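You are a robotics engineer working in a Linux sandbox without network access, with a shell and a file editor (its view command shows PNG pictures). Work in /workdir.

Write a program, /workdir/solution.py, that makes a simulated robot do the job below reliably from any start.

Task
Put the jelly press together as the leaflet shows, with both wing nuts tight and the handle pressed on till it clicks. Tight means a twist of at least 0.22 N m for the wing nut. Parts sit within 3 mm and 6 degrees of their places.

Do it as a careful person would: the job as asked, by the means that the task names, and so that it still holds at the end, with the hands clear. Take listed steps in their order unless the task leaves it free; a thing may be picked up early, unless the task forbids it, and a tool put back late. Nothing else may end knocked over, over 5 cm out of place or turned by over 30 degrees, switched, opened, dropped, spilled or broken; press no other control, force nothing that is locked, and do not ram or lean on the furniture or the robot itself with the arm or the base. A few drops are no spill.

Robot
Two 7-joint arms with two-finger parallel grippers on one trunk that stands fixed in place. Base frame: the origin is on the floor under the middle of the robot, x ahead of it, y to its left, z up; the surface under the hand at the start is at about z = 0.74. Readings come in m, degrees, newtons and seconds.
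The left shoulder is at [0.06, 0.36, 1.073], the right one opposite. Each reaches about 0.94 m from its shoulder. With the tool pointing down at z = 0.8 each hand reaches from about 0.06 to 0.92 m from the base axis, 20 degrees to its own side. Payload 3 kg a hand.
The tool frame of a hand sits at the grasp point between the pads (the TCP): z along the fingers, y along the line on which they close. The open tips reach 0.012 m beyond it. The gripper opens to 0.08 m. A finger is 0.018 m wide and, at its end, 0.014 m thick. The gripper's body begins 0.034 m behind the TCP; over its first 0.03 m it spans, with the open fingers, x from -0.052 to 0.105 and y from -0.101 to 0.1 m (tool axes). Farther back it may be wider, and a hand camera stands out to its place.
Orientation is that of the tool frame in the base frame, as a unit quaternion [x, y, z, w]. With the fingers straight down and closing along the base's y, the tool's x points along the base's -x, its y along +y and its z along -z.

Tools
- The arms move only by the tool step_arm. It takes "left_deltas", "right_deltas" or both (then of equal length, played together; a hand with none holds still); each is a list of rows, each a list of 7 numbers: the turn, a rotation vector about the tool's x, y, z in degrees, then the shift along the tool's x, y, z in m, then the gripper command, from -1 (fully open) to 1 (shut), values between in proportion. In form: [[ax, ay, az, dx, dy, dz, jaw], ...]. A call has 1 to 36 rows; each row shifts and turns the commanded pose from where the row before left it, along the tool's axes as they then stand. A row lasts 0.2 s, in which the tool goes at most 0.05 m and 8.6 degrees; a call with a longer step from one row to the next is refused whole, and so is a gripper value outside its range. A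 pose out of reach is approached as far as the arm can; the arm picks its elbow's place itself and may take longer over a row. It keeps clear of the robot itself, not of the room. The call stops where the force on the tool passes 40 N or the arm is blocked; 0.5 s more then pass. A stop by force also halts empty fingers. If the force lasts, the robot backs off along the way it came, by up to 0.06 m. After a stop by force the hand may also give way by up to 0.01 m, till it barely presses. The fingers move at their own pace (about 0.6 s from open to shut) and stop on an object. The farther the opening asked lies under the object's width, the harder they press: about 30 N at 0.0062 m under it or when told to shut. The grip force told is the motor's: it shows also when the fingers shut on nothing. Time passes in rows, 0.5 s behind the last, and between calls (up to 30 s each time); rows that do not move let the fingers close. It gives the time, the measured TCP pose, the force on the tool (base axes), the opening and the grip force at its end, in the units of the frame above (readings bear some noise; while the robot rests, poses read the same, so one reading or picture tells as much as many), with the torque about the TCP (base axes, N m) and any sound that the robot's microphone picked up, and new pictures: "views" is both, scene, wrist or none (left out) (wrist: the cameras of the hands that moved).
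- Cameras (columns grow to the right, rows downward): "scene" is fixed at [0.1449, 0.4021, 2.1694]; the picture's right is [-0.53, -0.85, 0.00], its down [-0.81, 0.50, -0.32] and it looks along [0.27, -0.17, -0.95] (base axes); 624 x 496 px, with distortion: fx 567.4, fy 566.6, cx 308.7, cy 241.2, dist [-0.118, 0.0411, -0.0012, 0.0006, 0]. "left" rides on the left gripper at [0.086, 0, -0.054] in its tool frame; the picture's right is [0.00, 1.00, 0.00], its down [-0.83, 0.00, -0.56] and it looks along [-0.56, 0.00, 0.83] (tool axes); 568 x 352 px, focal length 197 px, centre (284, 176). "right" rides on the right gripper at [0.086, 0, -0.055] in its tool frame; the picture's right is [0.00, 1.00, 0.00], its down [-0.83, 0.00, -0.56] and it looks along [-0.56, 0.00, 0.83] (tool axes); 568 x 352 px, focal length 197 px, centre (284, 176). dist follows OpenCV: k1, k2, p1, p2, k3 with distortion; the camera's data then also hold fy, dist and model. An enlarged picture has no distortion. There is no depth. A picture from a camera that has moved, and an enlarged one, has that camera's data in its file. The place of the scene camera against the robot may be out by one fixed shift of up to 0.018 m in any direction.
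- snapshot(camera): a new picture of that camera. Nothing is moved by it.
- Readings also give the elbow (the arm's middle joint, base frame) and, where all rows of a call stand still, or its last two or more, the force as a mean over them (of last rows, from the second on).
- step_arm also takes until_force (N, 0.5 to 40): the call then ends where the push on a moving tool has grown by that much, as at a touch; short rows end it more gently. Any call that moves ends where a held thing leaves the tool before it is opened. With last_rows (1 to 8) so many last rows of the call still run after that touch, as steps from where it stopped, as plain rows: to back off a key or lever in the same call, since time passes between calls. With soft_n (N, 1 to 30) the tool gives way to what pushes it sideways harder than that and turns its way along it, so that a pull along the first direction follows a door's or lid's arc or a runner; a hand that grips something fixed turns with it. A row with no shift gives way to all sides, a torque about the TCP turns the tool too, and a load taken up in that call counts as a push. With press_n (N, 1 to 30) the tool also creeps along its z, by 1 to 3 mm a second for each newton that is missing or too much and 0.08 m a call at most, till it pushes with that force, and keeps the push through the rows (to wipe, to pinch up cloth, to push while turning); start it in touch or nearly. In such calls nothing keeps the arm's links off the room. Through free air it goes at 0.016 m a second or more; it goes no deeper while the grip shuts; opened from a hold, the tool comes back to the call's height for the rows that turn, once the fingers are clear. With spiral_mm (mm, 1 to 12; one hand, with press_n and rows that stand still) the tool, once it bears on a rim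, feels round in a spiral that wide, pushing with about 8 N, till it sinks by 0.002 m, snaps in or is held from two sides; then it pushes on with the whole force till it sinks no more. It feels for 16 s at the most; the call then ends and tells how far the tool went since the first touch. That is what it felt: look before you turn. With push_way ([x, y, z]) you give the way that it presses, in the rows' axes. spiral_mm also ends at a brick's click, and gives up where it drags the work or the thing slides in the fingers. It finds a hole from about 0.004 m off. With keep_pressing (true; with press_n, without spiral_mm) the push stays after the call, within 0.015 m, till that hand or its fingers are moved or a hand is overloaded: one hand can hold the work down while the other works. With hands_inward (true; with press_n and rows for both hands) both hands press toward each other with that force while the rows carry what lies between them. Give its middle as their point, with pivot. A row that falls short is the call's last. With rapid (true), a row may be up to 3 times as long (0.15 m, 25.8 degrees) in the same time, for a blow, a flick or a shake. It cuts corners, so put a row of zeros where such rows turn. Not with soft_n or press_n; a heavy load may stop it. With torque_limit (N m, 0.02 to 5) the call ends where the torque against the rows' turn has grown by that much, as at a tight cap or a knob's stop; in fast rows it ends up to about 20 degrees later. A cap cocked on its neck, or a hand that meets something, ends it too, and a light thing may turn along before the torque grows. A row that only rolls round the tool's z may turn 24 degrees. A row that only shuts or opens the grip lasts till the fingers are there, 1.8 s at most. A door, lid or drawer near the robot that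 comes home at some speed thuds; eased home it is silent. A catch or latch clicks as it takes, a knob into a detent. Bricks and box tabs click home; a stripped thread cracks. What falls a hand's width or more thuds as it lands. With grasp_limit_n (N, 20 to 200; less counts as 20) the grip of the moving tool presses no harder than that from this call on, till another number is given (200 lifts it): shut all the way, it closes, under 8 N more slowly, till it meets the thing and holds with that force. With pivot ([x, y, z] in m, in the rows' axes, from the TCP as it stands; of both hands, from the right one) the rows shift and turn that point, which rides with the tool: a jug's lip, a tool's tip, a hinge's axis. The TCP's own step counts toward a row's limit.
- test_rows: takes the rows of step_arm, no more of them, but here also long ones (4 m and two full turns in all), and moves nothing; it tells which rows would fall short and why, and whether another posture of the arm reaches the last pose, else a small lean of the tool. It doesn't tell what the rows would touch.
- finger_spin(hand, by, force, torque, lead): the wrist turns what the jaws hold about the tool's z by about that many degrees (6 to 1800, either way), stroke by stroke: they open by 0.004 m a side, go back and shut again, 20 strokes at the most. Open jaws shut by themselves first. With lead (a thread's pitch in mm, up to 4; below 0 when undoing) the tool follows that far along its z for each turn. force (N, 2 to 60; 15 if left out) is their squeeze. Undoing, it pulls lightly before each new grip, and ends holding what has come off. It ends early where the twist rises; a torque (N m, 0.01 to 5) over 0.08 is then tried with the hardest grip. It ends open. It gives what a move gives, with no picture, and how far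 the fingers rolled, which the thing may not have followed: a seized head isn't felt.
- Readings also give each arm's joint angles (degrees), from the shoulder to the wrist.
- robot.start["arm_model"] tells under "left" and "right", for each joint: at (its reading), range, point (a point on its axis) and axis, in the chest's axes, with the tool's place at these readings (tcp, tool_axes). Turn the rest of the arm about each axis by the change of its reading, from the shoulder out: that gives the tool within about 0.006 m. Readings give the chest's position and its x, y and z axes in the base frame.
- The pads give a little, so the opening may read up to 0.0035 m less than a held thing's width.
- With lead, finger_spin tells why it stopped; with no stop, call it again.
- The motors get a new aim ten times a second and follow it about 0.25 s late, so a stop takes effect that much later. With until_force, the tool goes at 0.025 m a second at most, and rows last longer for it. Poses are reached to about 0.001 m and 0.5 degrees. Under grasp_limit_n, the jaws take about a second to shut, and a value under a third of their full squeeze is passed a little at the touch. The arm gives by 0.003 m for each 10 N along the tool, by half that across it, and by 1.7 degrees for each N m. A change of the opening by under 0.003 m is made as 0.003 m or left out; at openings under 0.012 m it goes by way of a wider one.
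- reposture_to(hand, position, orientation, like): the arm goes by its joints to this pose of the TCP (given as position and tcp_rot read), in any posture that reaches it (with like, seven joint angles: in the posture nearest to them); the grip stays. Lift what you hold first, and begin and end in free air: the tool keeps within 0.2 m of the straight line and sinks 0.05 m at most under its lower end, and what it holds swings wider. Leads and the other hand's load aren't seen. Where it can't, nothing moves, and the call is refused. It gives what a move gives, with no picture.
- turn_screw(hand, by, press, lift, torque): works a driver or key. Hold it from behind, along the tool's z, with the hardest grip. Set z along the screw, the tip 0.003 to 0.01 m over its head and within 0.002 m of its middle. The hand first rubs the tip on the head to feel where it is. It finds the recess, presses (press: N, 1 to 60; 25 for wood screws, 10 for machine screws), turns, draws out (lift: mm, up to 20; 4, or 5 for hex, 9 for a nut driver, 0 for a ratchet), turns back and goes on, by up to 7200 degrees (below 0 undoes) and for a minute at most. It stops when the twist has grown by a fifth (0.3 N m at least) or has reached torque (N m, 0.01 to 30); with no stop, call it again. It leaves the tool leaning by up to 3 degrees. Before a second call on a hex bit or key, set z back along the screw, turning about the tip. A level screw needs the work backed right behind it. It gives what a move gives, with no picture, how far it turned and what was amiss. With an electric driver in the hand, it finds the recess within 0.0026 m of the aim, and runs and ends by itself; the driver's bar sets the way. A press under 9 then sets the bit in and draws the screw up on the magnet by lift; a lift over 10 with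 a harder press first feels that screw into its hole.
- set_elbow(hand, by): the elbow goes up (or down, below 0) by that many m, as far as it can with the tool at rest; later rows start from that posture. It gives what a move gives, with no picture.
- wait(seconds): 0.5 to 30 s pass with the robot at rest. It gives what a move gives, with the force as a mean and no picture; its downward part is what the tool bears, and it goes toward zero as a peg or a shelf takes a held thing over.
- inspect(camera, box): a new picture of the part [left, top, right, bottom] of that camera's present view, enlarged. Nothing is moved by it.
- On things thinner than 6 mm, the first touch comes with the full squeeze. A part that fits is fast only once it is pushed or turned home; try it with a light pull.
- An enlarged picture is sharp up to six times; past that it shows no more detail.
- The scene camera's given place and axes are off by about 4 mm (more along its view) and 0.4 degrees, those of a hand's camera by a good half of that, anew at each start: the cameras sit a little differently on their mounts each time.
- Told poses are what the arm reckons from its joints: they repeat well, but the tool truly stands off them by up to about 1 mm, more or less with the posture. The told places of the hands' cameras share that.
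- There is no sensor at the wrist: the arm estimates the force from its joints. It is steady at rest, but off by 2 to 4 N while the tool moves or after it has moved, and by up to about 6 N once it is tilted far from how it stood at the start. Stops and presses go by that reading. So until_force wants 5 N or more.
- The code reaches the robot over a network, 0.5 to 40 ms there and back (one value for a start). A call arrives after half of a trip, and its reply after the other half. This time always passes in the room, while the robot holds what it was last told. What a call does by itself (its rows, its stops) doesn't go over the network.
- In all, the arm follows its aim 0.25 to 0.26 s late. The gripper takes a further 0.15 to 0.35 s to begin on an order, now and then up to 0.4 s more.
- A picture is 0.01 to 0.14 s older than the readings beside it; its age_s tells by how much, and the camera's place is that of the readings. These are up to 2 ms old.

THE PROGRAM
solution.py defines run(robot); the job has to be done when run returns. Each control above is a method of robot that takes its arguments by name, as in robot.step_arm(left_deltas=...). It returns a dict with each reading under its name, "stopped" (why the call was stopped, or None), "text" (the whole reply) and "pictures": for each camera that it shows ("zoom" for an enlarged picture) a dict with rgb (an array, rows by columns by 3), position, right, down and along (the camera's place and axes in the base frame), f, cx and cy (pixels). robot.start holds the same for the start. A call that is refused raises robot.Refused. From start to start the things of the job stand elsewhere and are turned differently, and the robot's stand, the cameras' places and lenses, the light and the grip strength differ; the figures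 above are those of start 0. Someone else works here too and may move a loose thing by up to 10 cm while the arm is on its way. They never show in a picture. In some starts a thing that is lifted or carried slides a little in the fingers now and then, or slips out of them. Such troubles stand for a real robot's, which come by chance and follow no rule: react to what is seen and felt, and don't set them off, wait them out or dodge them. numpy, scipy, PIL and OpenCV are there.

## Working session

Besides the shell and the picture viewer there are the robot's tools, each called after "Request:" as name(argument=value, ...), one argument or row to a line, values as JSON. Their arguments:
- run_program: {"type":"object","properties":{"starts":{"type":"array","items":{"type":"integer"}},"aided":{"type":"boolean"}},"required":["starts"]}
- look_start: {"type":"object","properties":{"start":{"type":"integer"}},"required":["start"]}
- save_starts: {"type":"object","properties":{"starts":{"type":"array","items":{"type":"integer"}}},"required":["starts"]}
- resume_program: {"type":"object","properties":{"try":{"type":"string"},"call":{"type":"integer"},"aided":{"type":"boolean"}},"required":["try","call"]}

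Start 0 reads:
clock: 0.0
left_position: [0.6293, 0.246, 1.0185]
left_tcp_rot: [0.001, 1.0, 0.001, 0.0]
left_contact_force: [0.0, 0.0, 0.0]
left_torque: [0.0, 0.0, 0.0]
left_width: 0.08
left_grip_force: 0.1
left_joint angles: [6.0, 8.6, 5.6, 115.6, -1.1, 55.8, 12.0]
left_elbow: [0.187, 0.3391, 1.3731]
right_position: [0.6591, -0.2264, 1.0838]
right_tcp_rot: [0.0, 1.0, -0.001, 0.0]
right_contact_force: [0.0, 0.0, 0.0]
right_torque: [0.0, 0.0, 0.0]
right_width: 0.08
right_grip_force: 0.1
right_joint angles: [8.1, 11.0, 4.8, 102.5, -1.0, 66.7, 13.3]
right_elbow: [0.1979, -0.3329, 1.3682]
chest position: [-0.0001, -0.0001, 1.0731]
chest axes: [[1.0, -0.0002, 0.0], [0.0002, 1.0, 0.0], [0.0, 0.0, 1.0]]
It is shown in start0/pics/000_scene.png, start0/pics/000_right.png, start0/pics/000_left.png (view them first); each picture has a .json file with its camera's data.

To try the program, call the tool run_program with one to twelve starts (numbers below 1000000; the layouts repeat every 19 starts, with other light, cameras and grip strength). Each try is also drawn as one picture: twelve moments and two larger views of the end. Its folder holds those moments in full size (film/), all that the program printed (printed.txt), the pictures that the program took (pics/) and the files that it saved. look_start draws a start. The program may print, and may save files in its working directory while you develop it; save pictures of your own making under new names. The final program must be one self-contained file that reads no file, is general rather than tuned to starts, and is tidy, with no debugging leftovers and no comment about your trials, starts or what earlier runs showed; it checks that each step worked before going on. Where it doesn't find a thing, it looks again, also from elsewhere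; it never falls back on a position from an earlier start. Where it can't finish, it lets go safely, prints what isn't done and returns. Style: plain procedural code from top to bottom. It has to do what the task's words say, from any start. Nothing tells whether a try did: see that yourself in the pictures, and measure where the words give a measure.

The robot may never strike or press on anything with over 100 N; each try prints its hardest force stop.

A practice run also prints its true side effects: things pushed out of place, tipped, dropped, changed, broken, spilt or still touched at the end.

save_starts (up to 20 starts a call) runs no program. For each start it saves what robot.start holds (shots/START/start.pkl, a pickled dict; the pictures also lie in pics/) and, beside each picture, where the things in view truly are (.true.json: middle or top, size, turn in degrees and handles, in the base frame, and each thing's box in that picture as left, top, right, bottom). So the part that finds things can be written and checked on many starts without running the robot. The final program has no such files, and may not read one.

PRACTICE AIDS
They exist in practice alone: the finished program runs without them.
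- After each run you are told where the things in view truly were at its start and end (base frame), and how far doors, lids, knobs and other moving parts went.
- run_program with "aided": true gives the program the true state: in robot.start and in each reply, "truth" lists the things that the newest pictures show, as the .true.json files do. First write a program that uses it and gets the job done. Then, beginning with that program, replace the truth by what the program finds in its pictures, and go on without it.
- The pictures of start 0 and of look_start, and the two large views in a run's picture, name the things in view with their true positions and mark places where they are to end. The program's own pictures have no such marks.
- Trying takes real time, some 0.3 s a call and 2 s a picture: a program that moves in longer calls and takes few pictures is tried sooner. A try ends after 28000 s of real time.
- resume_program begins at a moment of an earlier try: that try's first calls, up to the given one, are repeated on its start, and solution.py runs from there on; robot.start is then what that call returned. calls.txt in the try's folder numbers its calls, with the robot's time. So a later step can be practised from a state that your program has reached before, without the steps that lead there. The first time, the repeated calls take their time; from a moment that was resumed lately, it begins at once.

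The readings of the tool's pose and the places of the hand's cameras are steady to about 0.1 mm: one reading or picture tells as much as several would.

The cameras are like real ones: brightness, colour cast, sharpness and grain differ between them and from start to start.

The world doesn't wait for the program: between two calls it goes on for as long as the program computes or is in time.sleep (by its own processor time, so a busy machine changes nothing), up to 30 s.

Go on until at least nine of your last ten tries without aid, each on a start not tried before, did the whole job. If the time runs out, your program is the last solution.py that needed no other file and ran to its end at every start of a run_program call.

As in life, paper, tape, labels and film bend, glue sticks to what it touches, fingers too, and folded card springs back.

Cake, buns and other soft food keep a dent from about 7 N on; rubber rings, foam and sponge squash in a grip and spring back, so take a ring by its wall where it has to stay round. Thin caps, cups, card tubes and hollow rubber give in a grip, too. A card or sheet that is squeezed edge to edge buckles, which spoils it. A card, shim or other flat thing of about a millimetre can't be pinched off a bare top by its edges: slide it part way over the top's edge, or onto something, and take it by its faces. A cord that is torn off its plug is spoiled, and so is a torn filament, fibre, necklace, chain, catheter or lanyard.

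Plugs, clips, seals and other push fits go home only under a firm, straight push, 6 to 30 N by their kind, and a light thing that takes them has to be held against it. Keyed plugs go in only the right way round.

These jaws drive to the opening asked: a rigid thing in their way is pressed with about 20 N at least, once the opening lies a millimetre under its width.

```bash
cd /workdir; ls -laR . | head -50; cat start0/pics/*.json; nproc; free -g; python3 -c "import cv2, scipy, numpy; print(cv2.__version__, scipy.__version__, numpy.__version__)"
```

```text
.:
total 16
drwxr-xr-x  4 agent agent 4096 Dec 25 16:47 .
drwxr-xr-x 22 root  root  4096 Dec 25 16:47 ..
drwxr-xr-x  2 agent agent 4096 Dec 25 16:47 pics
drwxr-xr-x  3 agent agent 4096 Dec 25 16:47 start0

./pics:
total 8
drwxr-xr-x 2 agent agent 4096 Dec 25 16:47 .
drwxr-xr-x 4 agent agent 4096 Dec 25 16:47 ..

./start0:
total 12
drwxr-xr-x 3 agent agent 4096 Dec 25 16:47 .
drwxr-xr-x 4 agent agent 4096 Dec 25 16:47 ..
drwxr-xr-x 2 agent agent 4096 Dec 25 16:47 pics

./start0/pics:
total 996
drwxr-xr-x 2 agent agent   4096 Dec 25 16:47 .
drwxr-xr-x 3 agent agent   4096 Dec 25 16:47 ..
-rw-r--r-- 1 agent agent    191 Jan  1  1970 000_left.json
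-rw-r--r-- 1 agent agent 300211 Jan  1  1970 000_left.png
-rw-r--r-- 1 agent agent    198 Jan  1  1970 000_right.json
-rw-r--r-- 1 agent agent 267208 Jan  1  1970 000_right.png
-rw-r--r-- 1 agent agent    276 Jan  1  1970 000_scene.json
-rw-r--r-- 1 agent agent 422962 Jan  1  1970 000_scene.png
{"position": [0.543, 0.2471, 1.0723], "right": [0.0017, 1.0, 0.0018], "down": [0.8271, -0.0024, 0.562], "along": [0.562, 0.0005, -0.8271], "f": 197.2, "cx": 284.0, "cy": 176.0, "age_s": 0.03}{"position": [0.5741, -0.2271, 1.1384], "right": [-0.0001, 1.0, -0.0003], "down": [0.8274, 0.0003, 0.5617], "along": [0.5617, -0.0001, -0.8274], "f": 197.2, "cx": 284.0, "cy": 176.0, "age_s": 0.047}{"position": [0.1449, 0.4021, 2.1694], "right": [-0.5253, -0.8509, 0.0], "down": [-0.8063, 0.4978, -0.3197], "along": [0.272, -0.1679, -0.9475], "f": 567.4, "cx": 308.7, "cy": 241.2, "fy": 566.6, "dist": [-0.118, 0.0411, -0.0012, 0.0006, 0], "model": "radial", "age_s": 0.043}2
               total        used        free      shared  buff/cache   available
Mem:               3           0           3           0           0           3
Swap:              0           0           0
4.12.0 1.16.1 2.3.5
```

View /workdir/start0/pics/000_scene.png

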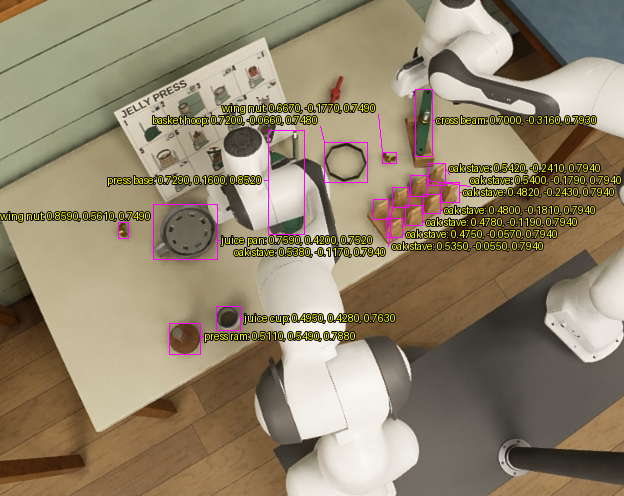

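View /workdir/start0/pics/000_right.png

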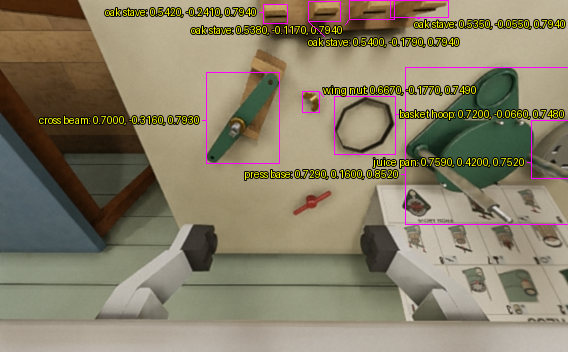

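View /workdir/start0/pics/000_left.png

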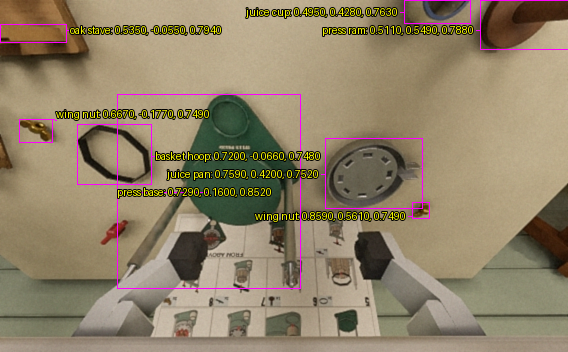

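Request:
save_starts(
  starts=[0,1,2,3,4,5,6,7,8,9,10,11,12,13,14,15,16,17,18],
)

```text
shots/0: start.pkl, pics/000_scene.true.json, pics/000_right.true.json, pics/000_left.true.json
shots/1: start.pkl, pics/000_scene.true.json, pics/000_right.true.json, pics/000_left.true.json
shots/2: start.pkl, pics/000_scene.true.json, pics/000_right.true.json, pics/000_left.true.json
shots/3: start.pkl, pics/000_scene.true.json, pics/000_right.true.json, pics/000_left.true.json
shots/4: start.pkl, pics/000_scene.true.json, pics/000_right.true.json, pics/000_left.true.json
shots/5: start.pkl, pics/000_scene.true.json, pics/000_right.true.json, pics/000_left.true.json
shots/6: start.pkl, pics/000_scene.true.json, pics/000_right.true.json, pics/000_left.true.json
shots/7: start.pkl, pics/000_scene.true.json, pics/000_right.true.json, pics/000_left.true.json
shots/8: start.pkl, pics/000_scene.true.json, pics/000_right.true.json, pics/000_left.true.json
shots/9: start.pkl, pics/000_scene.true.json, pics/000_right.true.json, pics/000_left.true.json
shots/10: start.pkl, pics/000_scene.true.json, pics/000_right.true.json, pics/000_left.true.json
shots/11: start.pkl, pics/000_scene.true.json, pics/000_right.true.json, pics/000_left.true.json
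shots/12: start.pkl, pics/000_scene.true.json, pics/000_right.true.json, pics/000_left.true.json
shots/13: start.pkl, pics/000_scene.true.json, pics/000_right.true.json, pics/000_left.true.json
shots/14: start.pkl, pics/000_scene.true.json, pics/000_right.true.json, pics/000_left.true.json
shots/15: start.pkl, pics/000_scene.true.json, pics/000_right.true.json, pics/000_left.true.json
shots/16: start.pkl, pics/000_scene.true.json, pics/000_right.true.json, pics/000_left.true.json
shots/17: start.pkl, pics/000_scene.true.json, pics/000_right.true.json, pics/000_left.true.json
shots/18: start.pkl, pics/000_scene.true.json, pics/000_right.true.json, pics/000_left.true.json
```

Request:
look_start(
  start=1,
)

```text
clock: 0.0
left_position: [0.4819, 0.0575, 1.0286]
left_tcp_rot: [0.001, 1.0, 0.0, 0.002]
left_contact_force: [0.0, 0.0, 0.0]
left_torque: [0.0, 0.0, 0.0]
left_width: 0.08
left_grip_force: 0.0
left_joint angles: [30.2, -2.2, 5.4, 127.8, 0.2, 54.2, 35.4]
left_elbow: [0.1162, 0.3182, 1.392]
right_position: [0.4874, -0.3874, 1.0565]
right_tcp_rot: [0.0, 1.0, 0.0, 0.0]
right_contact_force: [0.0, 0.0, 0.0]
right_torque: [0.0, 0.0, 0.0]
right_width: 0.08
right_grip_force: 0.1
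right_joint angles: [-3.2, -19.7, -0.5, 141.9, -0.2, 57.8, -3.5]
right_elbow: [0.0311, -0.3589, 1.3981]
chest position: [0.0, 0.0, 1.0731]
chest axes: [[1.0, 0.0, 0.0], [0.0, 1.0, 0.0], [0.0, 0.0, 1.0]]
pictures: runs/002_start1/pics/000_scene.png, runs/002_start1/pics/000_right.png, runs/002_start1/pics/000_left.png
```

```bash
cd /workdir; ls shots/0 shots/0/pics; cat shots/0/pics/000_scene.true.json; echo; python3 -c "
import pickle
d=pickle.load(open('shots/0/start.pkl','rb'))
for k,v in d.items():
    if k=='pictures':
        for c,p in v.items(): print(c,{a:(b.shape if hasattr(b,'shape') and a=='rgb' else b) for a,b in p.items()})
    else: print(k, repr(v))
"
```

```text
shots/0:
pics
start.pkl

shots/0/pics:
000_left.json
000_left.png
000_left.true.json
000_right.json
000_right.png
000_right.true.json
000_scene.json
000_scene.png
000_scene.true.json
{"time_s": 0.0, "things": [{"name": "press base", "centre": [0.729, 0.16, 0.852], "size": [0.24, 0.239, 0.224], "yaw": -89.0, "tilt": 0, "foot_top_z": [0.74, 0.964], "box": [268, 130, 304, 234]}, {"name": "juice cup", "centre": [0.495, 0.428, 0.763], "size": [0.054, 0.054, 0.046], "yaw": 120.0, "tilt": 0, "foot_top_z": [0.74, 0.786], "box": [216, 306, 240, 330]}, {"name": "juice pan", "centre": [0.759, 0.42, 0.752], "size": [0.15, 0.177, 0.024], "yaw": -174.0, "tilt": 0, "foot_top_z": [0.74, 0.764], "box": [153, 204, 217, 259]}, {"name": "oak stave", "centre": [0.475, -0.057, 0.794], "size": [0.014, 0.029, 0.095], "yaw": 2.0, "tilt": 0, "foot_top_z": [0.747, 0.842], "box": [386, 218, 402, 237]}, {"name": "oak stave", "centre": [0.478, -0.119, 0.794], "size": [0.014, 0.029, 0.095], "yaw": 2.0, "tilt": 0, "foot_top_z": [0.747, 0.842], "box": [405, 205, 422, 225]}, {"name": "oak stave", "centre": [0.48, -0.181, 0.794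], "size": [0.014, 0.029, 0.095], "yaw": 2.0, "tilt": 0, "foot_top_z": [0.747, 0.842], "box": [423, 194, 440, 213]}, {"name": "oak stave", "centre": [0.482, -0.243, 0.794], "size": [0.014, 0.029, 0.095], "yaw": 2.0, "tilt": 0, "foot_top_z": [0.747, 0.842], "box": [441, 182, 459, 202]}, {"name": "oak stave", "centre": [0.535, -0.055, 0.794], "size": [0.014, 0.029, 0.095], "yaw": 2.0, "tilt": 0, "foot_top_z": [0.747, 0.842], "box": [373, 199, 388, 219]}, {"name": "oak stave", "centre": [0.538, -0.117, 0.794], "size": [0.014, 0.029, 0.095], "yaw": 2.0, "tilt": 0, "foot_top_z": [0.747, 0.842], "box": [392, 187, 408, 207]}, {"name": "oak stave", "centre": [0.54, -0.179, 0.794], "size": [0.014, 0.029, 0.095], "yaw": 2.0, "tilt": 0, "foot_top_z": [0.747, 0.842], "box": [410, 175, 427, 196]}, {"name": "oak stave", "centre": [0.542, -0.241, 0.794], "size": [0.014, 0.029, 0.095], "yaw": 2.0, "tilt": 0, "foot_top_z": [0.747, 0.842], "box": [428, 163, 445, 185]}, {"name": "basket hoop", "centre": [0.72, -0.066, 0.748], "size": [0.109, 0.109, 0.016], "yaw": -105.0, "tilt": 0, "foot_top_z": [0.74, 0.756], "box": [324, 142, 367, 182]}, {"name": "press ram", "centre": [0.511, 0.549, 0.788], "size": [0.078, 0.078, 0.096], "yaw": 83.0, "tilt": 0, "foot_top_z": [0.74, 0.836], "box": [169, 323, 200, 354]}, {"name": "cross beam", "centre": [0.7, -0.316, 0.793], "size": [0.216, 0.034, 0.083], "yaw": -41.0, "tilt": 0, "foot_top_z": [0.752, 0.835], "box": [415, 89, 432, 156]}, {"name": "wing nut", "centre": [0.859, 0.561, 0.749], "size": [0.042, 0.018, 0.022], "yaw": -10.0, "tilt": 90, "foot_top_z": [0.74, 0.758], "box": [118, 222, 128, 238]}, {"name": "wing nut", "centre": [0.667, -0.177, 0.749], "size": [0.042, 0.018, 0.022], "yaw": 37.0, "tilt": 90, "foot_top_z": [0.74, 0.758], "box": [382,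 152, 396, 163]}]}
stopped None
text 'clock: 0.0\nleft_position: [0.6293, 0.246, 1.0185]\nleft_tcp_rot: [0.001, 1.0, 0.001, 0.0]\nleft_contact_force: [0.0, 0.0, 0.0]\nleft_torque: [0.0, 0.0, 0.0]\nleft_width: 0.08\nleft_grip_force: 0.1\nleft_joint angles: [6.0, 8.6, 5.6, 115.6, -1.1, 55.8, 12.0]\nleft_elbow: [0.187, 0.3391, 1.3731]\nright_position: [0.6591, -0.2264, 1.0838]\nright_tcp_rot: [0.0, 1.0, -0.001, 0.0]\nright_contact_force: [0.0, 0.0, 0.0]\nright_torque: [0.0, 0.0, 0.0]\nright_width: 0.08\nright_grip_force: 0.1\nright_joint angles: [8.1, 11.0, 4.8, 102.5, -1.0, 66.7, 13.3]\nright_elbow: [0.1979, -0.3329, 1.3682]\nchest position: [-0.0001, -0.0001, 1.0731]\nchest axes: [[1.0, -0.0002, 0.0], [0.0002, 1.0, 0.0], [0.0, 0.0, 1.0]]'
clock 0.0
left_position [0.6293, 0.246, 1.0185]
left_tcp_rot [0.001, 1.0, 0.001, 0.0]
left_contact_force [0.0, 0.0, 0.0]
left_torque [0.0, 0.0, 0.0]
left_width 0.08
left_grip_force 0.1
left_joint angles [6.0, 8.6, 5.6, 115.6, -1.1, 55.8, 12.0]
left_elbow [0.187, 0.3391, 1.3731]
right_position [0.6591, -0.2264, 1.0838]
right_tcp_rot [0.0, 1.0, -0.001, 0.0]
right_contact_force [0.0, 0.0, 0.0]
right_torque [0.0, 0.0, 0.0]
right_width 0.08
right_grip_force 0.1
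right_joint angles [8.1, 11.0, 4.8, 102.5, -1.0, 66.7, 13.3]
right_elbow [0.1979, -0.3329, 1.3682]
chest position [-0.0001, -0.0001, 1.0731]
chest axes [[1.0, -0.0002, 0.0], [0.0002, 1.0, 0.0], [0.0, 0.0, 1.0]]
scene {'position': array([0.1449, 0.4021, 2.1694]), 'right': array([-0.5253, -0.8509,  0.    ]), 'down': array([-0.8063,  0.4978, -0.3197]), 'along': array([ 0.272 , -0.1679, -0.9475]), 'f': 567.4, 'cx': 308.7, 'cy': 241.2, 'fy': 566.6, 'dist': array([-0.118 ,  0.0411, -0.0012,  0.0006,  0.    ]), 'model': 'radial', 'age_s': 0.043, 'rgb': (496, 624, 3)}
right {'position': array([ 0.5741, -0.2271,  1.1384]), 'right': array([-1.e-04,  1.e+00, -3.e-04]), 'down': array([8.274e-01, 3.000e-04, 5.617e-01]), 'along': array([ 5.617e-01, -1.000e-04, -8.274e-01]), 'f': 197.2, 'cx': 284.0, 'cy': 176.0, 'age_s': 0.047, 'rgb': (352, 568, 3)}
left {'position': array([0.543 , 0.2471, 1.0723]), 'right': array([0.0017, 1.    , 0.0018]), 'down': array([ 0.8271, -0.0024,  0.562 ]), 'along': array([ 5.620e-01,  5.000e-04, -8.271e-01]), 'f': 197.2, 'cx': 284.0, 'cy': 176.0, 'age_s': 0.03, 'rgb': (352, 568, 3)}
arm_model {'left': {'at': [5.95, 8.61, 5.56, 115.64, -1.1, 55.81, 11.96], 'range': [[-164.0, 164.0], [-99.0, 99.0], [-164.0, 164.0], [6.0, 174.0], [-164.0, 164.0], [-33.0, 179.0], [-209.0, 119.0]], 'point': [[0.06, 0.36, 0.0], [0.06, 0.36, 0.0], [0.107, 0.3551, 0.3124], [0.187, 0.3387, 0.3002], [0.5432, 0.2644, 0.1525], [0.5432, 0.2644, 0.1525], [0.6293, 0.2461, 0.0455]], 'axis': [[0.0, 0.0, -1.0], [0.1037, 0.9946, 0.0], [-0.1488, 0.0155, -0.9887], [0.1985, 0.98, -0.0145], [-0.8089, 0.1722, 0.5622], [0.2091, 0.9779, 0.0013], [0.0, -0.0013, 1.0]], 'slides': [False, False, False, False, False, False, False], 'tcp': [0.6293, 0.2462, -0.0545], 'tool_axes': [[-1.0, 0.0019, 0.0], [0.0019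, 1.0, 0.0013], [0.0, 0.0013, -1.0]]}, 'right': {'at': [8.12, 10.97, 4.84, 102.48, -1.05, 66.65, 13.28], 'range': [[-164.0, 164.0], [-99.0, 99.0], [-164.0, 164.0], [6.0, 174.0], [-164.0, 164.0], [-33.0, 179.0], [-209.0, 119.0]], 'point': [[0.06, -0.36, 0.0], [0.06, -0.36, 0.0], [0.1195, -0.3515, 0.3102], [0.1984, -0.3332, 0.2946], [0.5736, -0.2462, 0.2178], [0.5736, -0.2462, 0.2178], [0.6592, -0.2261, 0.1107]], 'axis': [[0.0, 0.0, 1.0], [-0.1413, 0.99, 0.0], [0.1883, 0.0269, 0.9817], [-0.2227, 0.9747, 0.016], [0.8932, 0.2107, -0.3972], [-0.2299, 0.9732, -0.0007], [-0.0008, -0.001, -1.0]], 'slides': [False, False, False, False, False, False, False], 'tcp': [0.6591, -0.2262, 0.0107], 'tool_axes': [[-1.0, -0.0001, 0.0008], [-0.0001, 1.0, -0.001], [-0.0008, -0.001, -1.0]]}}
```

View /workdir/runs/002_start1/pics/000_scene.png

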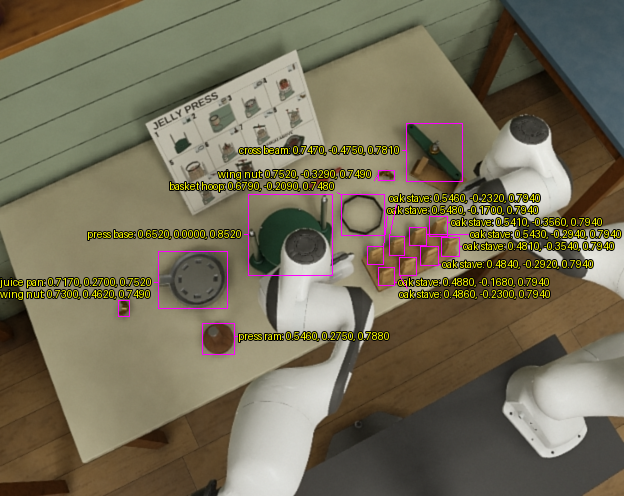

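```bash
cd /workdir; mkdir -p tmp; cat > tmp/survey.py <<'E'
import pickle, json, numpy as np
from PIL import Image
ims=[]
for s in range(19):
    d=pickle.load(open(f'shots/{s}/start.pkl','rb'))
    ims.append(d['pictures']['scene']['rgb'])
    T={}
    for c in ['scene','left','right']:
        for t in json.load(open(f'shots/{s}/pics/000_{c}.true.json'))['things']:
            T[(t['name'],tuple(t['centre']))]=t
    print('---',s, d['left_position'], d['right_position'], d['pictures']['scene']['position'], d['chest position'])
    st=[t for t in T.values() if t['name']=='oak stave']
    print('  staves',len(st), np.mean([t['centre'] for t in st],0).round(3), st[0]['size'], set(t['yaw'] for t in st))
    for t in T.values():
        if t['name']!='oak stave': print('  ',t['name'],t['centre'],t['size'],t['yaw'],t['tilt'],t['foot_top_z'])
for k in range(0,19,6):
    sh=np.zeros((496*2,624*3,3),np.uint8)
    for i,im in enumerate(ims[k:k+6]):
        sh[(i//3)*496:(i//3+1)*496,(i%3)*624:(i%3+1)*624]=im
    Image.fromarray(sh).save(f'tmp/sheet{k//6}.png')
E
python3 tmp/survey.py
```

```text
--- 0 [0.6293, 0.246, 1.0185] [0.6591, -0.2264, 1.0838] [0.1449 0.4021 2.1694] [-0.0001, -0.0001, 1.0731]
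  staves 8 [ 0.509 -0.149  0.794] [0.014, 0.029, 0.095] {2.0}
   press base [0.729, 0.16, 0.852] [0.24, 0.239, 0.224] -89.0 0 [0.74, 0.964]
   juice cup [0.495, 0.428, 0.763] [0.054, 0.054, 0.046] 120.0 0 [0.74, 0.786]
   juice pan [0.759, 0.42, 0.752] [0.15, 0.177, 0.024] -174.0 0 [0.74, 0.764]
   basket hoop [0.72, -0.066, 0.748] [0.109, 0.109, 0.016] -105.0 0 [0.74, 0.756]
   press ram [0.511, 0.549, 0.788] [0.078, 0.078, 0.096] 83.0 0 [0.74, 0.836]
   cross beam [0.7, -0.316, 0.793] [0.216, 0.034, 0.083] -41.0 0 [0.752, 0.835]
   wing nut [0.859, 0.561, 0.749] [0.042, 0.018, 0.022] -10.0 90 [0.74, 0.758]
   wing nut [0.667, -0.177, 0.749] [0.042, 0.018, 0.022] 37.0 90 [0.74, 0.758]
--- 1 [0.4819, 0.0575, 1.0286] [0.4874, -0.3874, 1.0565] [0.19   0.2014 2.2297] [0.0, 0.0, 1.0731]
  staves 8 [ 0.515 -0.262  0.794] [0.014, 0.029, 0.095] {-2.0}
   press base [0.652, 0.0, 0.852] [0.24, 0.239, 0.224] -90.0 0 [0.74, 0.964]
   juice cup [0.481, 0.051, 0.763] [0.054, 0.054, 0.046] 46.0 0 [0.74, 0.786]
   juice pan [0.717, 0.27, 0.752] [0.15, 0.177, 0.024] 155.0 0 [0.74, 0.764]
   basket hoop [0.679, -0.209, 0.748] [0.109, 0.109, 0.016] -85.0 0 [0.74, 0.756]
   press ram [0.546, 0.275, 0.788] [0.078, 0.078, 0.096] -159.0 0 [0.74, 0.836]
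   cross beam [0.747, -0.475, 0.781] [0.216, 0.034, 0.083] -169.0 0 [0.74, 0.823]
   wing nut [0.73, 0.462, 0.749] [0.042, 0.018, 0.022] 149.0 90 [0.74, 0.758]
   wing nut [0.752, -0.329, 0.749] [0.042, 0.018, 0.022] -134.0 90 [0.74, 0.758]
--- 2 [0.5471, 0.2864, 1.0967] [0.5597, -0.246, 1.0672] [ 0.1799 -0.0226  1.8536] [-0.0002, 0.0, 1.073]
  staves 8 [ 0.417 -0.121  0.794] [0.014, 0.029, 0.095] {11.0}
   press base [0.604, 0.183, 0.852] [0.24, 0.239, 0.224] 1.0 0 [0.74, 0.964]
   juice cup [0.422, 0.246, 0.763] [0.054, 0.054, 0.046] -16.0 0 [0.74, 0.786]
   juice pan [0.542, 0.465, 0.752] [0.15, 0.177, 0.024] -13.0 0 [0.74, 0.764]
   basket hoop [0.574, -0.111, 0.748] [0.109, 0.109, 0.016] -98.0 0 [0.74, 0.756]
   press ram [0.384, 0.449, 0.788] [0.078, 0.078, 0.096] -7.0 0 [0.74, 0.836]
   cross beam [0.73, -0.219, 0.781] [0.216, 0.034, 0.083] 96.0 0 [0.74, 0.823]
   wing nut [0.712, 0.407, 0.749] [0.042, 0.018, 0.022] -29.0 90 [0.74, 0.758]
   wing nut [0.344, -0.317, 0.749] [0.042, 0.018, 0.022] 120.0 90 [0.74, 0.758]
--- 3 [0.4957, 0.1364, 1.1088] [0.6034, -0.3013, 1.0369] [0.1713 0.1885 2.2321] [-0.0001, -0.0001, 1.0731]
  staves 8 [ 0.454 -0.312  0.794] [0.014, 0.029, 0.095] {-1.0}
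   press base [0.614, 0.0, 0.852] [0.24, 0.239, 0.224] -92.0 0 [0.74, 0.964]
   juice cup [0.51, 0.267, 0.763] [0.054, 0.054, 0.046] -128.0 0 [0.74, 0.786]
   juice pan [0.671, 0.234, 0.752] [0.15, 0.177, 0.024] -90.0 0 [0.74, 0.764]
   basket hoop [0.64, -0.206, 0.748] [0.109, 0.109, 0.016] -93.0 0 [0.74, 0.756]
   press ram [0.657, 0.432, 0.788] [0.078, 0.078, 0.096] 97.0 0 [0.74, 0.836]
   cross beam [0.633, -0.488, 0.781] [0.216, 0.034, 0.083] 9.0 0 [0.74, 0.823]
   wing nut [0.606, 0.504, 0.749] [0.042, 0.018, 0.022] -1.0 90 [0.74, 0.758]
   wing nut [0.795, -0.061, 0.749] [0.042, 0.018, 0.022] -95.0 90 [0.74, 0.758]
--- 4 [0.5887, 0.2072, 1.0185] [0.5116, -0.256, 1.0883] [0.3556 0.1576 1.9853] [0.0001, 0.0002, 1.0729]
  staves 8 [ 0.478 -0.226  0.794] [0.014, 0.029, 0.095] {6.0}
   press base [0.565, 0.08, 0.852] [0.24, 0.239, 0.224] -88.0 0 [0.74, 0.964]
   juice cup [0.522, 0.301, 0.763] [0.054, 0.054, 0.046] -55.0 0 [0.74, 0.786]
   juice pan [0.7, 0.348, 0.752] [0.15, 0.177, 0.024] 156.0 0 [0.74, 0.764]
   basket hoop [0.634, -0.131, 0.748] [0.109, 0.109, 0.016] -95.0 0 [0.74, 0.756]
   press ram [0.508, 0.579, 0.788] [0.078, 0.078, 0.096] -77.0 0 [0.74, 0.836]
   cross beam [0.858, -0.291, 0.757] [0.216, 0.034, 0.083] 117.0 90 [0.735, 0.779]
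   wing nut [0.507, 0.494, 0.749] [0.042, 0.018, 0.022] -146.0 90 [0.74, 0.758]
   wing nut [0.628, -0.43, 0.749] [0.042, 0.018, 0.022] 125.0 90 [0.74, 0.758]
--- 5 [0.5655, 0.2755, 1.0694] [0.4669, -0.2238, 1.0695] [0.3643 0.1753 1.9299] [0.0001, 0.0002, 1.0729]
  staves 8 [ 0.5   -0.144  0.794] [0.014, 0.029, 0.095] {0.0}
   press base [0.562, 0.144, 0.852] [0.24, 0.239, 0.224] -84.0 0 [0.74, 0.964]
   juice cup [0.761, 0.242, 0.763] [0.054, 0.054, 0.046] 160.0 0 [0.74, 0.786]
   juice pan [0.685, 0.434, 0.752] [0.15, 0.177, 0.024] -88.0 0 [0.74, 0.764]
   basket hoop [0.64, -0.108, 0.748] [0.109, 0.109, 0.016] 173.0 0 [0.74, 0.756]
   press ram [0.432, 0.354, 0.788] [0.078, 0.078, 0.096] -91.0 0 [0.74, 0.836]
   cross beam [0.518, -0.35, 0.781] [0.216, 0.034, 0.083] -177.0 0 [0.74, 0.823]
   wing nut [0.836, 0.558, 0.749] [0.042, 0.018, 0.022] 24.0 90 [0.74, 0.758]
   wing nut [0.772, -0.024, 0.749] [0.042, 0.018, 0.022] 143.0 90 [0.74, 0.758]
--- 6 [0.4713, 0.2162, 1.1018] [0.6081, -0.3276, 1.028] [0.2238 0.2161 1.8347] [0.0001, -0.0002, 1.0731]
  staves 8 [ 0.416 -0.212  0.794] [0.014, 0.029, 0.095] {1.0}
   press base [0.571, 0.089, 0.852] [0.24, 0.239, 0.224] -95.0 0 [0.74, 0.964]
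   juice cup [0.409, 0.3, 0.763] [0.054, 0.054, 0.046] 64.0 0 [0.74, 0.786]
   juice pan [0.58, 0.343, 0.752] [0.15, 0.177, 0.024] -107.0 0 [0.74, 0.764]
   basket hoop [0.562, -0.12, 0.748] [0.109, 0.109, 0.016] -81.0 0 [0.74, 0.756]
   press ram [0.555, 0.526, 0.788] [0.078, 0.078, 0.096] -163.0 0 [0.74, 0.836]
   cross beam [0.845, -0.169, 0.786] [0.216, 0.034, 0.083] -3.0 12 [0.722, 0.849]
   wing nut [0.726, 0.413, 0.749] [0.042, 0.018, 0.022] 10.0 90 [0.74, 0.758]
   wing nut [0.599, -0.274, 0.749] [0.042, 0.018, 0.022] -51.0 90 [0.74, 0.758]
--- 7 [0.4643, 0.2443, 1.0421] [0.5776, -0.2958, 1.0488] [0.2836 0.1477 1.9146] [0.0, 0.0001, 1.0729]
  staves 8 [ 0.473 -0.15   0.794] [0.014, 0.029, 0.095] {0.0}
   press base [0.53, 0.136, 0.852] [0.24, 0.239, 0.224] 86.0 0 [0.74, 0.964]
   juice cup [0.455, 0.327, 0.763] [0.054, 0.054, 0.046] 155.0 0 [0.74, 0.786]
   juice pan [0.662, 0.428, 0.752] [0.15, 0.177, 0.024] -67.0 0 [0.74, 0.764]
   basket hoop [0.62, -0.074, 0.748] [0.109, 0.109, 0.016] -79.0 0 [0.74, 0.756]
   press ram [0.697, 0.601, 0.788] [0.078, 0.078, 0.096] 89.0 0 [0.74, 0.836]
   cross beam [0.655, -0.186, 0.781] [0.216, 0.034, 0.083] -1.0 0 [0.74, 0.823]
   wing nut [0.422, 0.466, 0.749] [0.042, 0.018, 0.022] -113.0 90 [0.74, 0.758]
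   wing nut [0.687, -0.342, 0.749] [0.042, 0.018, 0.022] 178.0 90 [0.74, 0.758]
--- 8 [0.5908, 0.1512, 1.1182] [0.6103, -0.2945, 1.0575] [0.3566 0.1388 2.0069] [0.0001, -0.0001, 1.073]
  staves 8 [ 0.485 -0.287  0.794] [0.014, 0.029, 0.095] {-1.0}
   press base [0.566, 0.077, 0.852] [0.24, 0.239, 0.224] 104.0 0 [0.74, 0.964]
   juice cup [0.731, 0.298, 0.763] [0.054, 0.054, 0.046] 170.0 0 [0.74, 0.786]
   juice pan [0.567, 0.337, 0.752] [0.15, 0.177, 0.024] 176.0 0 [0.74, 0.764]
   basket hoop [0.676, -0.142, 0.748] [0.109, 0.109, 0.016] -94.0 0 [0.74, 0.756]
   press ram [0.49, 0.515, 0.788] [0.078, 0.078, 0.096] -15.0 0 [0.74, 0.836]
   cross beam [0.804, -0.434, 0.757] [0.216, 0.034, 0.083] -161.0 90 [0.735, 0.779]
   wing nut [0.614, 0.54, 0.749] [0.042, 0.018, 0.022] 7.0 90 [0.74, 0.758]
   wing nut [0.794, -0.074, 0.749] [0.042, 0.018, 0.022] -69.0 90 [0.74, 0.758]
--- 9 [0.6302, 0.1342, 1.0429] [0.5483, -0.2926, 1.0087] [0.2939 0.2216 1.8936] [0.0001, -0.0, 1.0734]
  staves 8 [ 0.485 -0.232  0.794] [0.014, 0.029, 0.095] {-10.0}
   press base [0.593, 0.11, 0.852] [0.24, 0.239, 0.224] -90.0 0 [0.74, 0.964]
   juice cup [0.544, 0.458, 0.763] [0.054, 0.054, 0.046] -93.0 0 [0.74, 0.786]
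   juice pan [0.641, 0.322, 0.752] [0.15, 0.177, 0.024] -89.0 0 [0.74, 0.764]
   basket hoop [0.65, -0.121, 0.748] [0.109, 0.109, 0.016] 165.0 0 [0.74, 0.756]
   press ram [0.48, 0.347, 0.788] [0.078, 0.078, 0.096] 121.0 0 [0.74, 0.836]
   cross beam [0.738, -0.43, 0.786] [0.216, 0.034, 0.083] -130.0 13 [0.721, 0.85]
   wing nut [0.627, 0.459, 0.749] [0.042, 0.018, 0.022] 164.0 90 [0.74, 0.758]
   wing nut [0.67, -0.238, 0.749] [0.042, 0.018, 0.022] -114.0 90 [0.74, 0.758]
--- 10 [0.6315, 0.2405, 1.0378] [0.4947, -0.2443, 1.046] [0.0243 0.0237 1.9259] [-0.0, 0.0001, 1.073]
  staves 8 [ 0.399 -0.236  0.794] [0.014, 0.029, 0.095] {-1.0}
   press base [0.541, 0.05, 0.852] [0.24, 0.239, 0.224] -80.0 0 [0.74, 0.964]
   juice cup [0.377, 0.344, 0.763] [0.054, 0.054, 0.046] 8.0 0 [0.74, 0.786]
   juice pan [0.55, 0.326, 0.752] [0.15, 0.177, 0.024] -173.0 0 [0.74, 0.764]
   basket hoop [0.537, -0.189, 0.748] [0.109, 0.109, 0.016] -114.0 0 [0.74, 0.756]
   press ram [0.627, 0.515, 0.788] [0.078, 0.078, 0.096] 42.0 0 [0.74, 0.836]
   cross beam [0.53, -0.501, 0.757] [0.216, 0.034, 0.083] -161.0 90 [0.735, 0.779]
   wing nut [0.378, 0.26, 0.749] [0.042, 0.018, 0.022] -99.0 90 [0.74, 0.758]
   wing nut [0.526, -0.301, 0.749] [0.042, 0.018, 0.022] -56.0 90 [0.74, 0.758]
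--- 11 [0.4819, 0.195, 1.0992] [0.6017, -0.2074, 1.0291] [0.3899 0.1151 1.8541] [0.0, 0.0, 1.073]
  staves 8 [ 0.551 -0.092  0.794] [0.014, 0.029, 0.095] {4.0}
   press base [0.572, 0.166, 0.852] [0.24, 0.239, 0.224] -179.0 0 [0.74, 0.964]
   juice cup [0.595, 0.48, 0.763] [0.054, 0.054, 0.046] 80.0 0 [0.74, 0.786]
   juice pan [0.771, 0.415, 0.752] [0.15, 0.177, 0.024] 86.0 0 [0.74, 0.764]
   basket hoop [0.711, -0.092, 0.748] [0.109, 0.109, 0.016] -169.0 0 [0.74, 0.756]
   press ram [0.502, 0.381, 0.788] [0.078, 0.078, 0.096] 98.0 0 [0.74, 0.836]
   cross beam [0.623, -0.201, 0.757] [0.216, 0.034, 0.083] 17.0 90 [0.735, 0.779]
   wing nut [0.459, 0.483, 0.749] [0.042, 0.018, 0.022] -27.0 90 [0.74, 0.758]
   wing nut [0.65, -0.389, 0.749] [0.042, 0.018, 0.022] -8.0 90 [0.74, 0.758]
--- 12 [0.4472, 0.3196, 1.0928] [0.5552, -0.187, 1.0132] [0.1502 0.4251 1.9236] [0.0002, -0.0, 1.073]
  staves 8 [ 0.365 -0.154  0.794] [0.014, 0.029, 0.095] {6.0}
   press base [0.593, 0.152, 0.852] [0.24, 0.239, 0.224] -175.0 0 [0.74, 0.964]
   juice cup [0.398, 0.105, 0.763] [0.054, 0.054, 0.046] -114.0 0 [0.74, 0.786]
   juice pan [0.548, 0.408, 0.752] [0.15, 0.177, 0.024] 84.0 0 [0.74, 0.764]
   basket hoop [0.528, -0.143, 0.748] [0.109, 0.109, 0.016] -108.0 0 [0.74, 0.756]
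   press ram [0.627, 0.598, 0.788] [0.078, 0.078, 0.096] 56.0 0 [0.74, 0.836]
   cross beam [0.658, -0.361, 0.782] [0.216, 0.034, 0.083] 145.0 8 [0.727, 0.837]
   wing nut [0.385, 0.251, 0.749] [0.042, 0.018, 0.022] 169.0 90 [0.74, 0.758]
   wing nut [0.318, 0.157, 0.749] [0.042, 0.018, 0.022] -55.0 90 [0.74, 0.758]
--- 13 [0.5333, 0.2957, 1.092] [0.485, -0.218, 1.0668] [0.0599 0.0251 2.2279] [0.0001, -0.0001, 1.073]
  staves 8 [ 0.359 -0.098  0.794] [0.014, 0.029, 0.095] {-5.0}
   press base [0.59, 0.085, 0.852] [0.24, 0.239, 0.224] -92.0 0 [0.74, 0.964]
   juice cup [0.4, 0.401, 0.763] [0.054, 0.054, 0.046] -88.0 0 [0.74, 0.786]
   juice pan [0.566, 0.335, 0.752] [0.15, 0.177, 0.024] 166.0 0 [0.74, 0.764]
   basket hoop [0.523, -0.115, 0.748] [0.109, 0.109, 0.016] -90.0 0 [0.74, 0.756]
   cross beam [0.433, -0.405, 0.781] [0.216, 0.034, 0.083] -178.0 0 [0.74, 0.823]
   wing nut [0.584, 0.589, 0.749] [0.042, 0.018, 0.022] -15.0 90 [0.74, 0.758]
   wing nut [0.466, -0.214, 0.749] [0.042, 0.018, 0.022] -108.0 90 [0.74, 0.758]
   press handle [0.67, -0.192, 0.754] [0.116, 0.028, 0.028] -145.0 0 [0.74, 0.768]
--- 14 [0.5518, 0.1776, 1.0706] [0.5406, -0.2926, 1.1173] [ 0.223  -0.1154  1.9651] [-0.0, 0.0, 1.0729]
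  staves 8 [ 0.354 -0.188  0.794] [0.014, 0.029, 0.095] {-7.0}
   press base [0.477, 0.081, 0.852] [0.24, 0.239, 0.224] 176.0 0 [0.74, 0.964]
   juice cup [0.309, 0.283, 0.763] [0.054, 0.054, 0.046] 79.0 0 [0.74, 0.786]
   juice pan [0.483, 0.52, 0.752] [0.15, 0.177, 0.024] -40.0 0 [0.74, 0.764]
   basket hoop [0.525, -0.133, 0.748] [0.109, 0.109, 0.016] 18.0 0 [0.74, 0.756]
   press ram [0.689, 0.52, 0.788] [0.078, 0.078, 0.096] 99.0 0 [0.74, 0.836]
   cross beam [0.565, -0.393, 0.757] [0.216, 0.034, 0.083] 42.0 90 [0.735, 0.779]
   wing nut [0.593, 0.324, 0.749] [0.042, 0.018, 0.022] -89.0 90 [0.74, 0.758]
   wing nut [0.683, -0.177, 0.749] [0.042, 0.018, 0.022] -133.0 90 [0.74, 0.758]
--- 15 [0.6458, 0.1555, 1.0212] [0.4707, -0.3997, 1.1123] [0.3494 0.1052 1.8951] [-0.0, -0.0002, 1.073]
  staves 8 [ 0.475 -0.304  0.794] [0.014, 0.029, 0.095] {13.0}
   press base [0.557, -0.006, 0.852] [0.24, 0.239, 0.224] 5.0 0 [0.74, 0.964]
   juice cup [0.523, 0.394, 0.763] [0.054, 0.054, 0.046] -166.0 0 [0.74, 0.786]
   juice pan [0.677, 0.255, 0.752] [0.15, 0.177, 0.024] 175.0 0 [0.74, 0.764]
   basket hoop [0.623, -0.215, 0.748] [0.109, 0.109, 0.016] -90.0 0 [0.74, 0.756]
   press ram [0.649, 0.464, 0.788] [0.078, 0.078, 0.096] 60.0 0 [0.74, 0.836]
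   cross beam [0.567, -0.493, 0.781] [0.216, 0.034, 0.083] -180.0 0 [0.74, 0.823]
   wing nut [0.547, 0.233, 0.749] [0.042, 0.018, 0.022] -123.0 90 [0.74, 0.758]
   wing nut [0.695, -0.356, 0.749] [0.042, 0.018, 0.022] -173.0 90 [0.74, 0.758]
--- 16 [0.5578, 0.1459, 1.0502] [0.4372, -0.3146, 1.0258] [-0.1219 -0.6646  2.0228] [0.0, 0.0001, 1.0729]
  staves 8 [ 0.42  -0.281  0.794] [0.014, 0.029, 0.095] {-5.0}
   press base [0.508, 0.035, 0.852] [0.24, 0.239, 0.224] -69.0 0 [0.74, 0.964]
   juice cup [0.513, 0.35, 0.763] [0.054, 0.054, 0.046] 99.0 0 [0.74, 0.786]
   juice pan [0.659, 0.289, 0.752] [0.15, 0.177, 0.024] -90.0 0 [0.74, 0.764]
   basket hoop [0.596, -0.253, 0.748] [0.109, 0.109, 0.016] -87.0 0 [0.74, 0.756]
   press ram [0.407, 0.265, 0.788] [0.078, 0.078, 0.096] 175.0 0 [0.74, 0.836]
   cross beam [0.631, -0.464, 0.793] [0.216, 0.034, 0.083] -27.0 0 [0.752, 0.835]
   wing nut [0.82, 0.452, 0.749] [0.042, 0.018, 0.022] -99.0 90 [0.74, 0.758]
   wing nut [0.708, -0.097, 0.749] [0.042, 0.018, 0.022] -19.0 90 [0.74, 0.758]
--- 17 [0.5391, 0.1914, 1.103] [0.5553, -0.3686, 1.1036] [0.094  0.0205 2.0076] [0.0, -0.0, 1.073]
  staves 8 [ 0.342 -0.271  0.794] [0.014, 0.029, 0.095] {1.0}
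   press base [0.513, 0.002, 0.852] [0.24, 0.239, 0.224] -89.0 0 [0.74, 0.964]
   juice cup [0.357, 0.456, 0.763] [0.054, 0.054, 0.046] -105.0 0 [0.74, 0.786]
   juice pan [0.566, 0.226, 0.752] [0.15, 0.177, 0.024] -99.0 0 [0.74, 0.764]
   basket hoop [0.526, -0.246, 0.748] [0.109, 0.109, 0.016] -59.0 0 [0.74, 0.756]
   press ram [0.57, 0.449, 0.788] [0.078, 0.078, 0.096] -52.0 0 [0.74, 0.836]
   cross beam [0.732, -0.538, 0.757] [0.216, 0.034, 0.083] -163.0 90 [0.735, 0.779]
   wing nut [0.396, 0.168, 0.749] [0.042, 0.018, 0.022] 101.0 90 [0.74, 0.758]
   wing nut [0.703, -0.069, 0.749] [0.042, 0.018, 0.022] 108.0 90 [0.74, 0.758]
--- 18 [0.5959, 0.1626, 1.0757] [0.4677, -0.3763, 1.098] [ 0.2801 -0.0569  1.905 ] [-0.0001, -0.0001, 1.073]
  staves 8 [ 0.54  -0.279  0.794] [0.014, 0.029, 0.095] {-1.0}
   press base [0.63, 0.001, 0.852] [0.24, 0.239, 0.224] 177.0 0 [0.74, 0.964]
   juice cup [0.8, 0.164, 0.763] [0.054, 0.054, 0.046] -4.0 0 [0.74, 0.786]
   juice pan [0.543, 0.274, 0.752] [0.15, 0.177, 0.024] 109.0 0 [0.74, 0.764]
   basket hoop [0.731, -0.241, 0.748] [0.109, 0.109, 0.016] -112.0 0 [0.74, 0.756]
   press ram [0.648, 0.48, 0.788] [0.078, 0.078, 0.096] 95.0 0 [0.74, 0.836]
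   cross beam [0.664, -0.529, 0.781] [0.216, 0.034, 0.083] 160.0 0 [0.74, 0.823]
   wing nut [0.762, 0.263, 0.749] [0.042, 0.018, 0.022] -133.0 90 [0.74, 0.758]
   wing nut [0.701, -0.39, 0.749] [0.042, 0.018, 0.022] 5.0 90 [0.74, 0.758]
```

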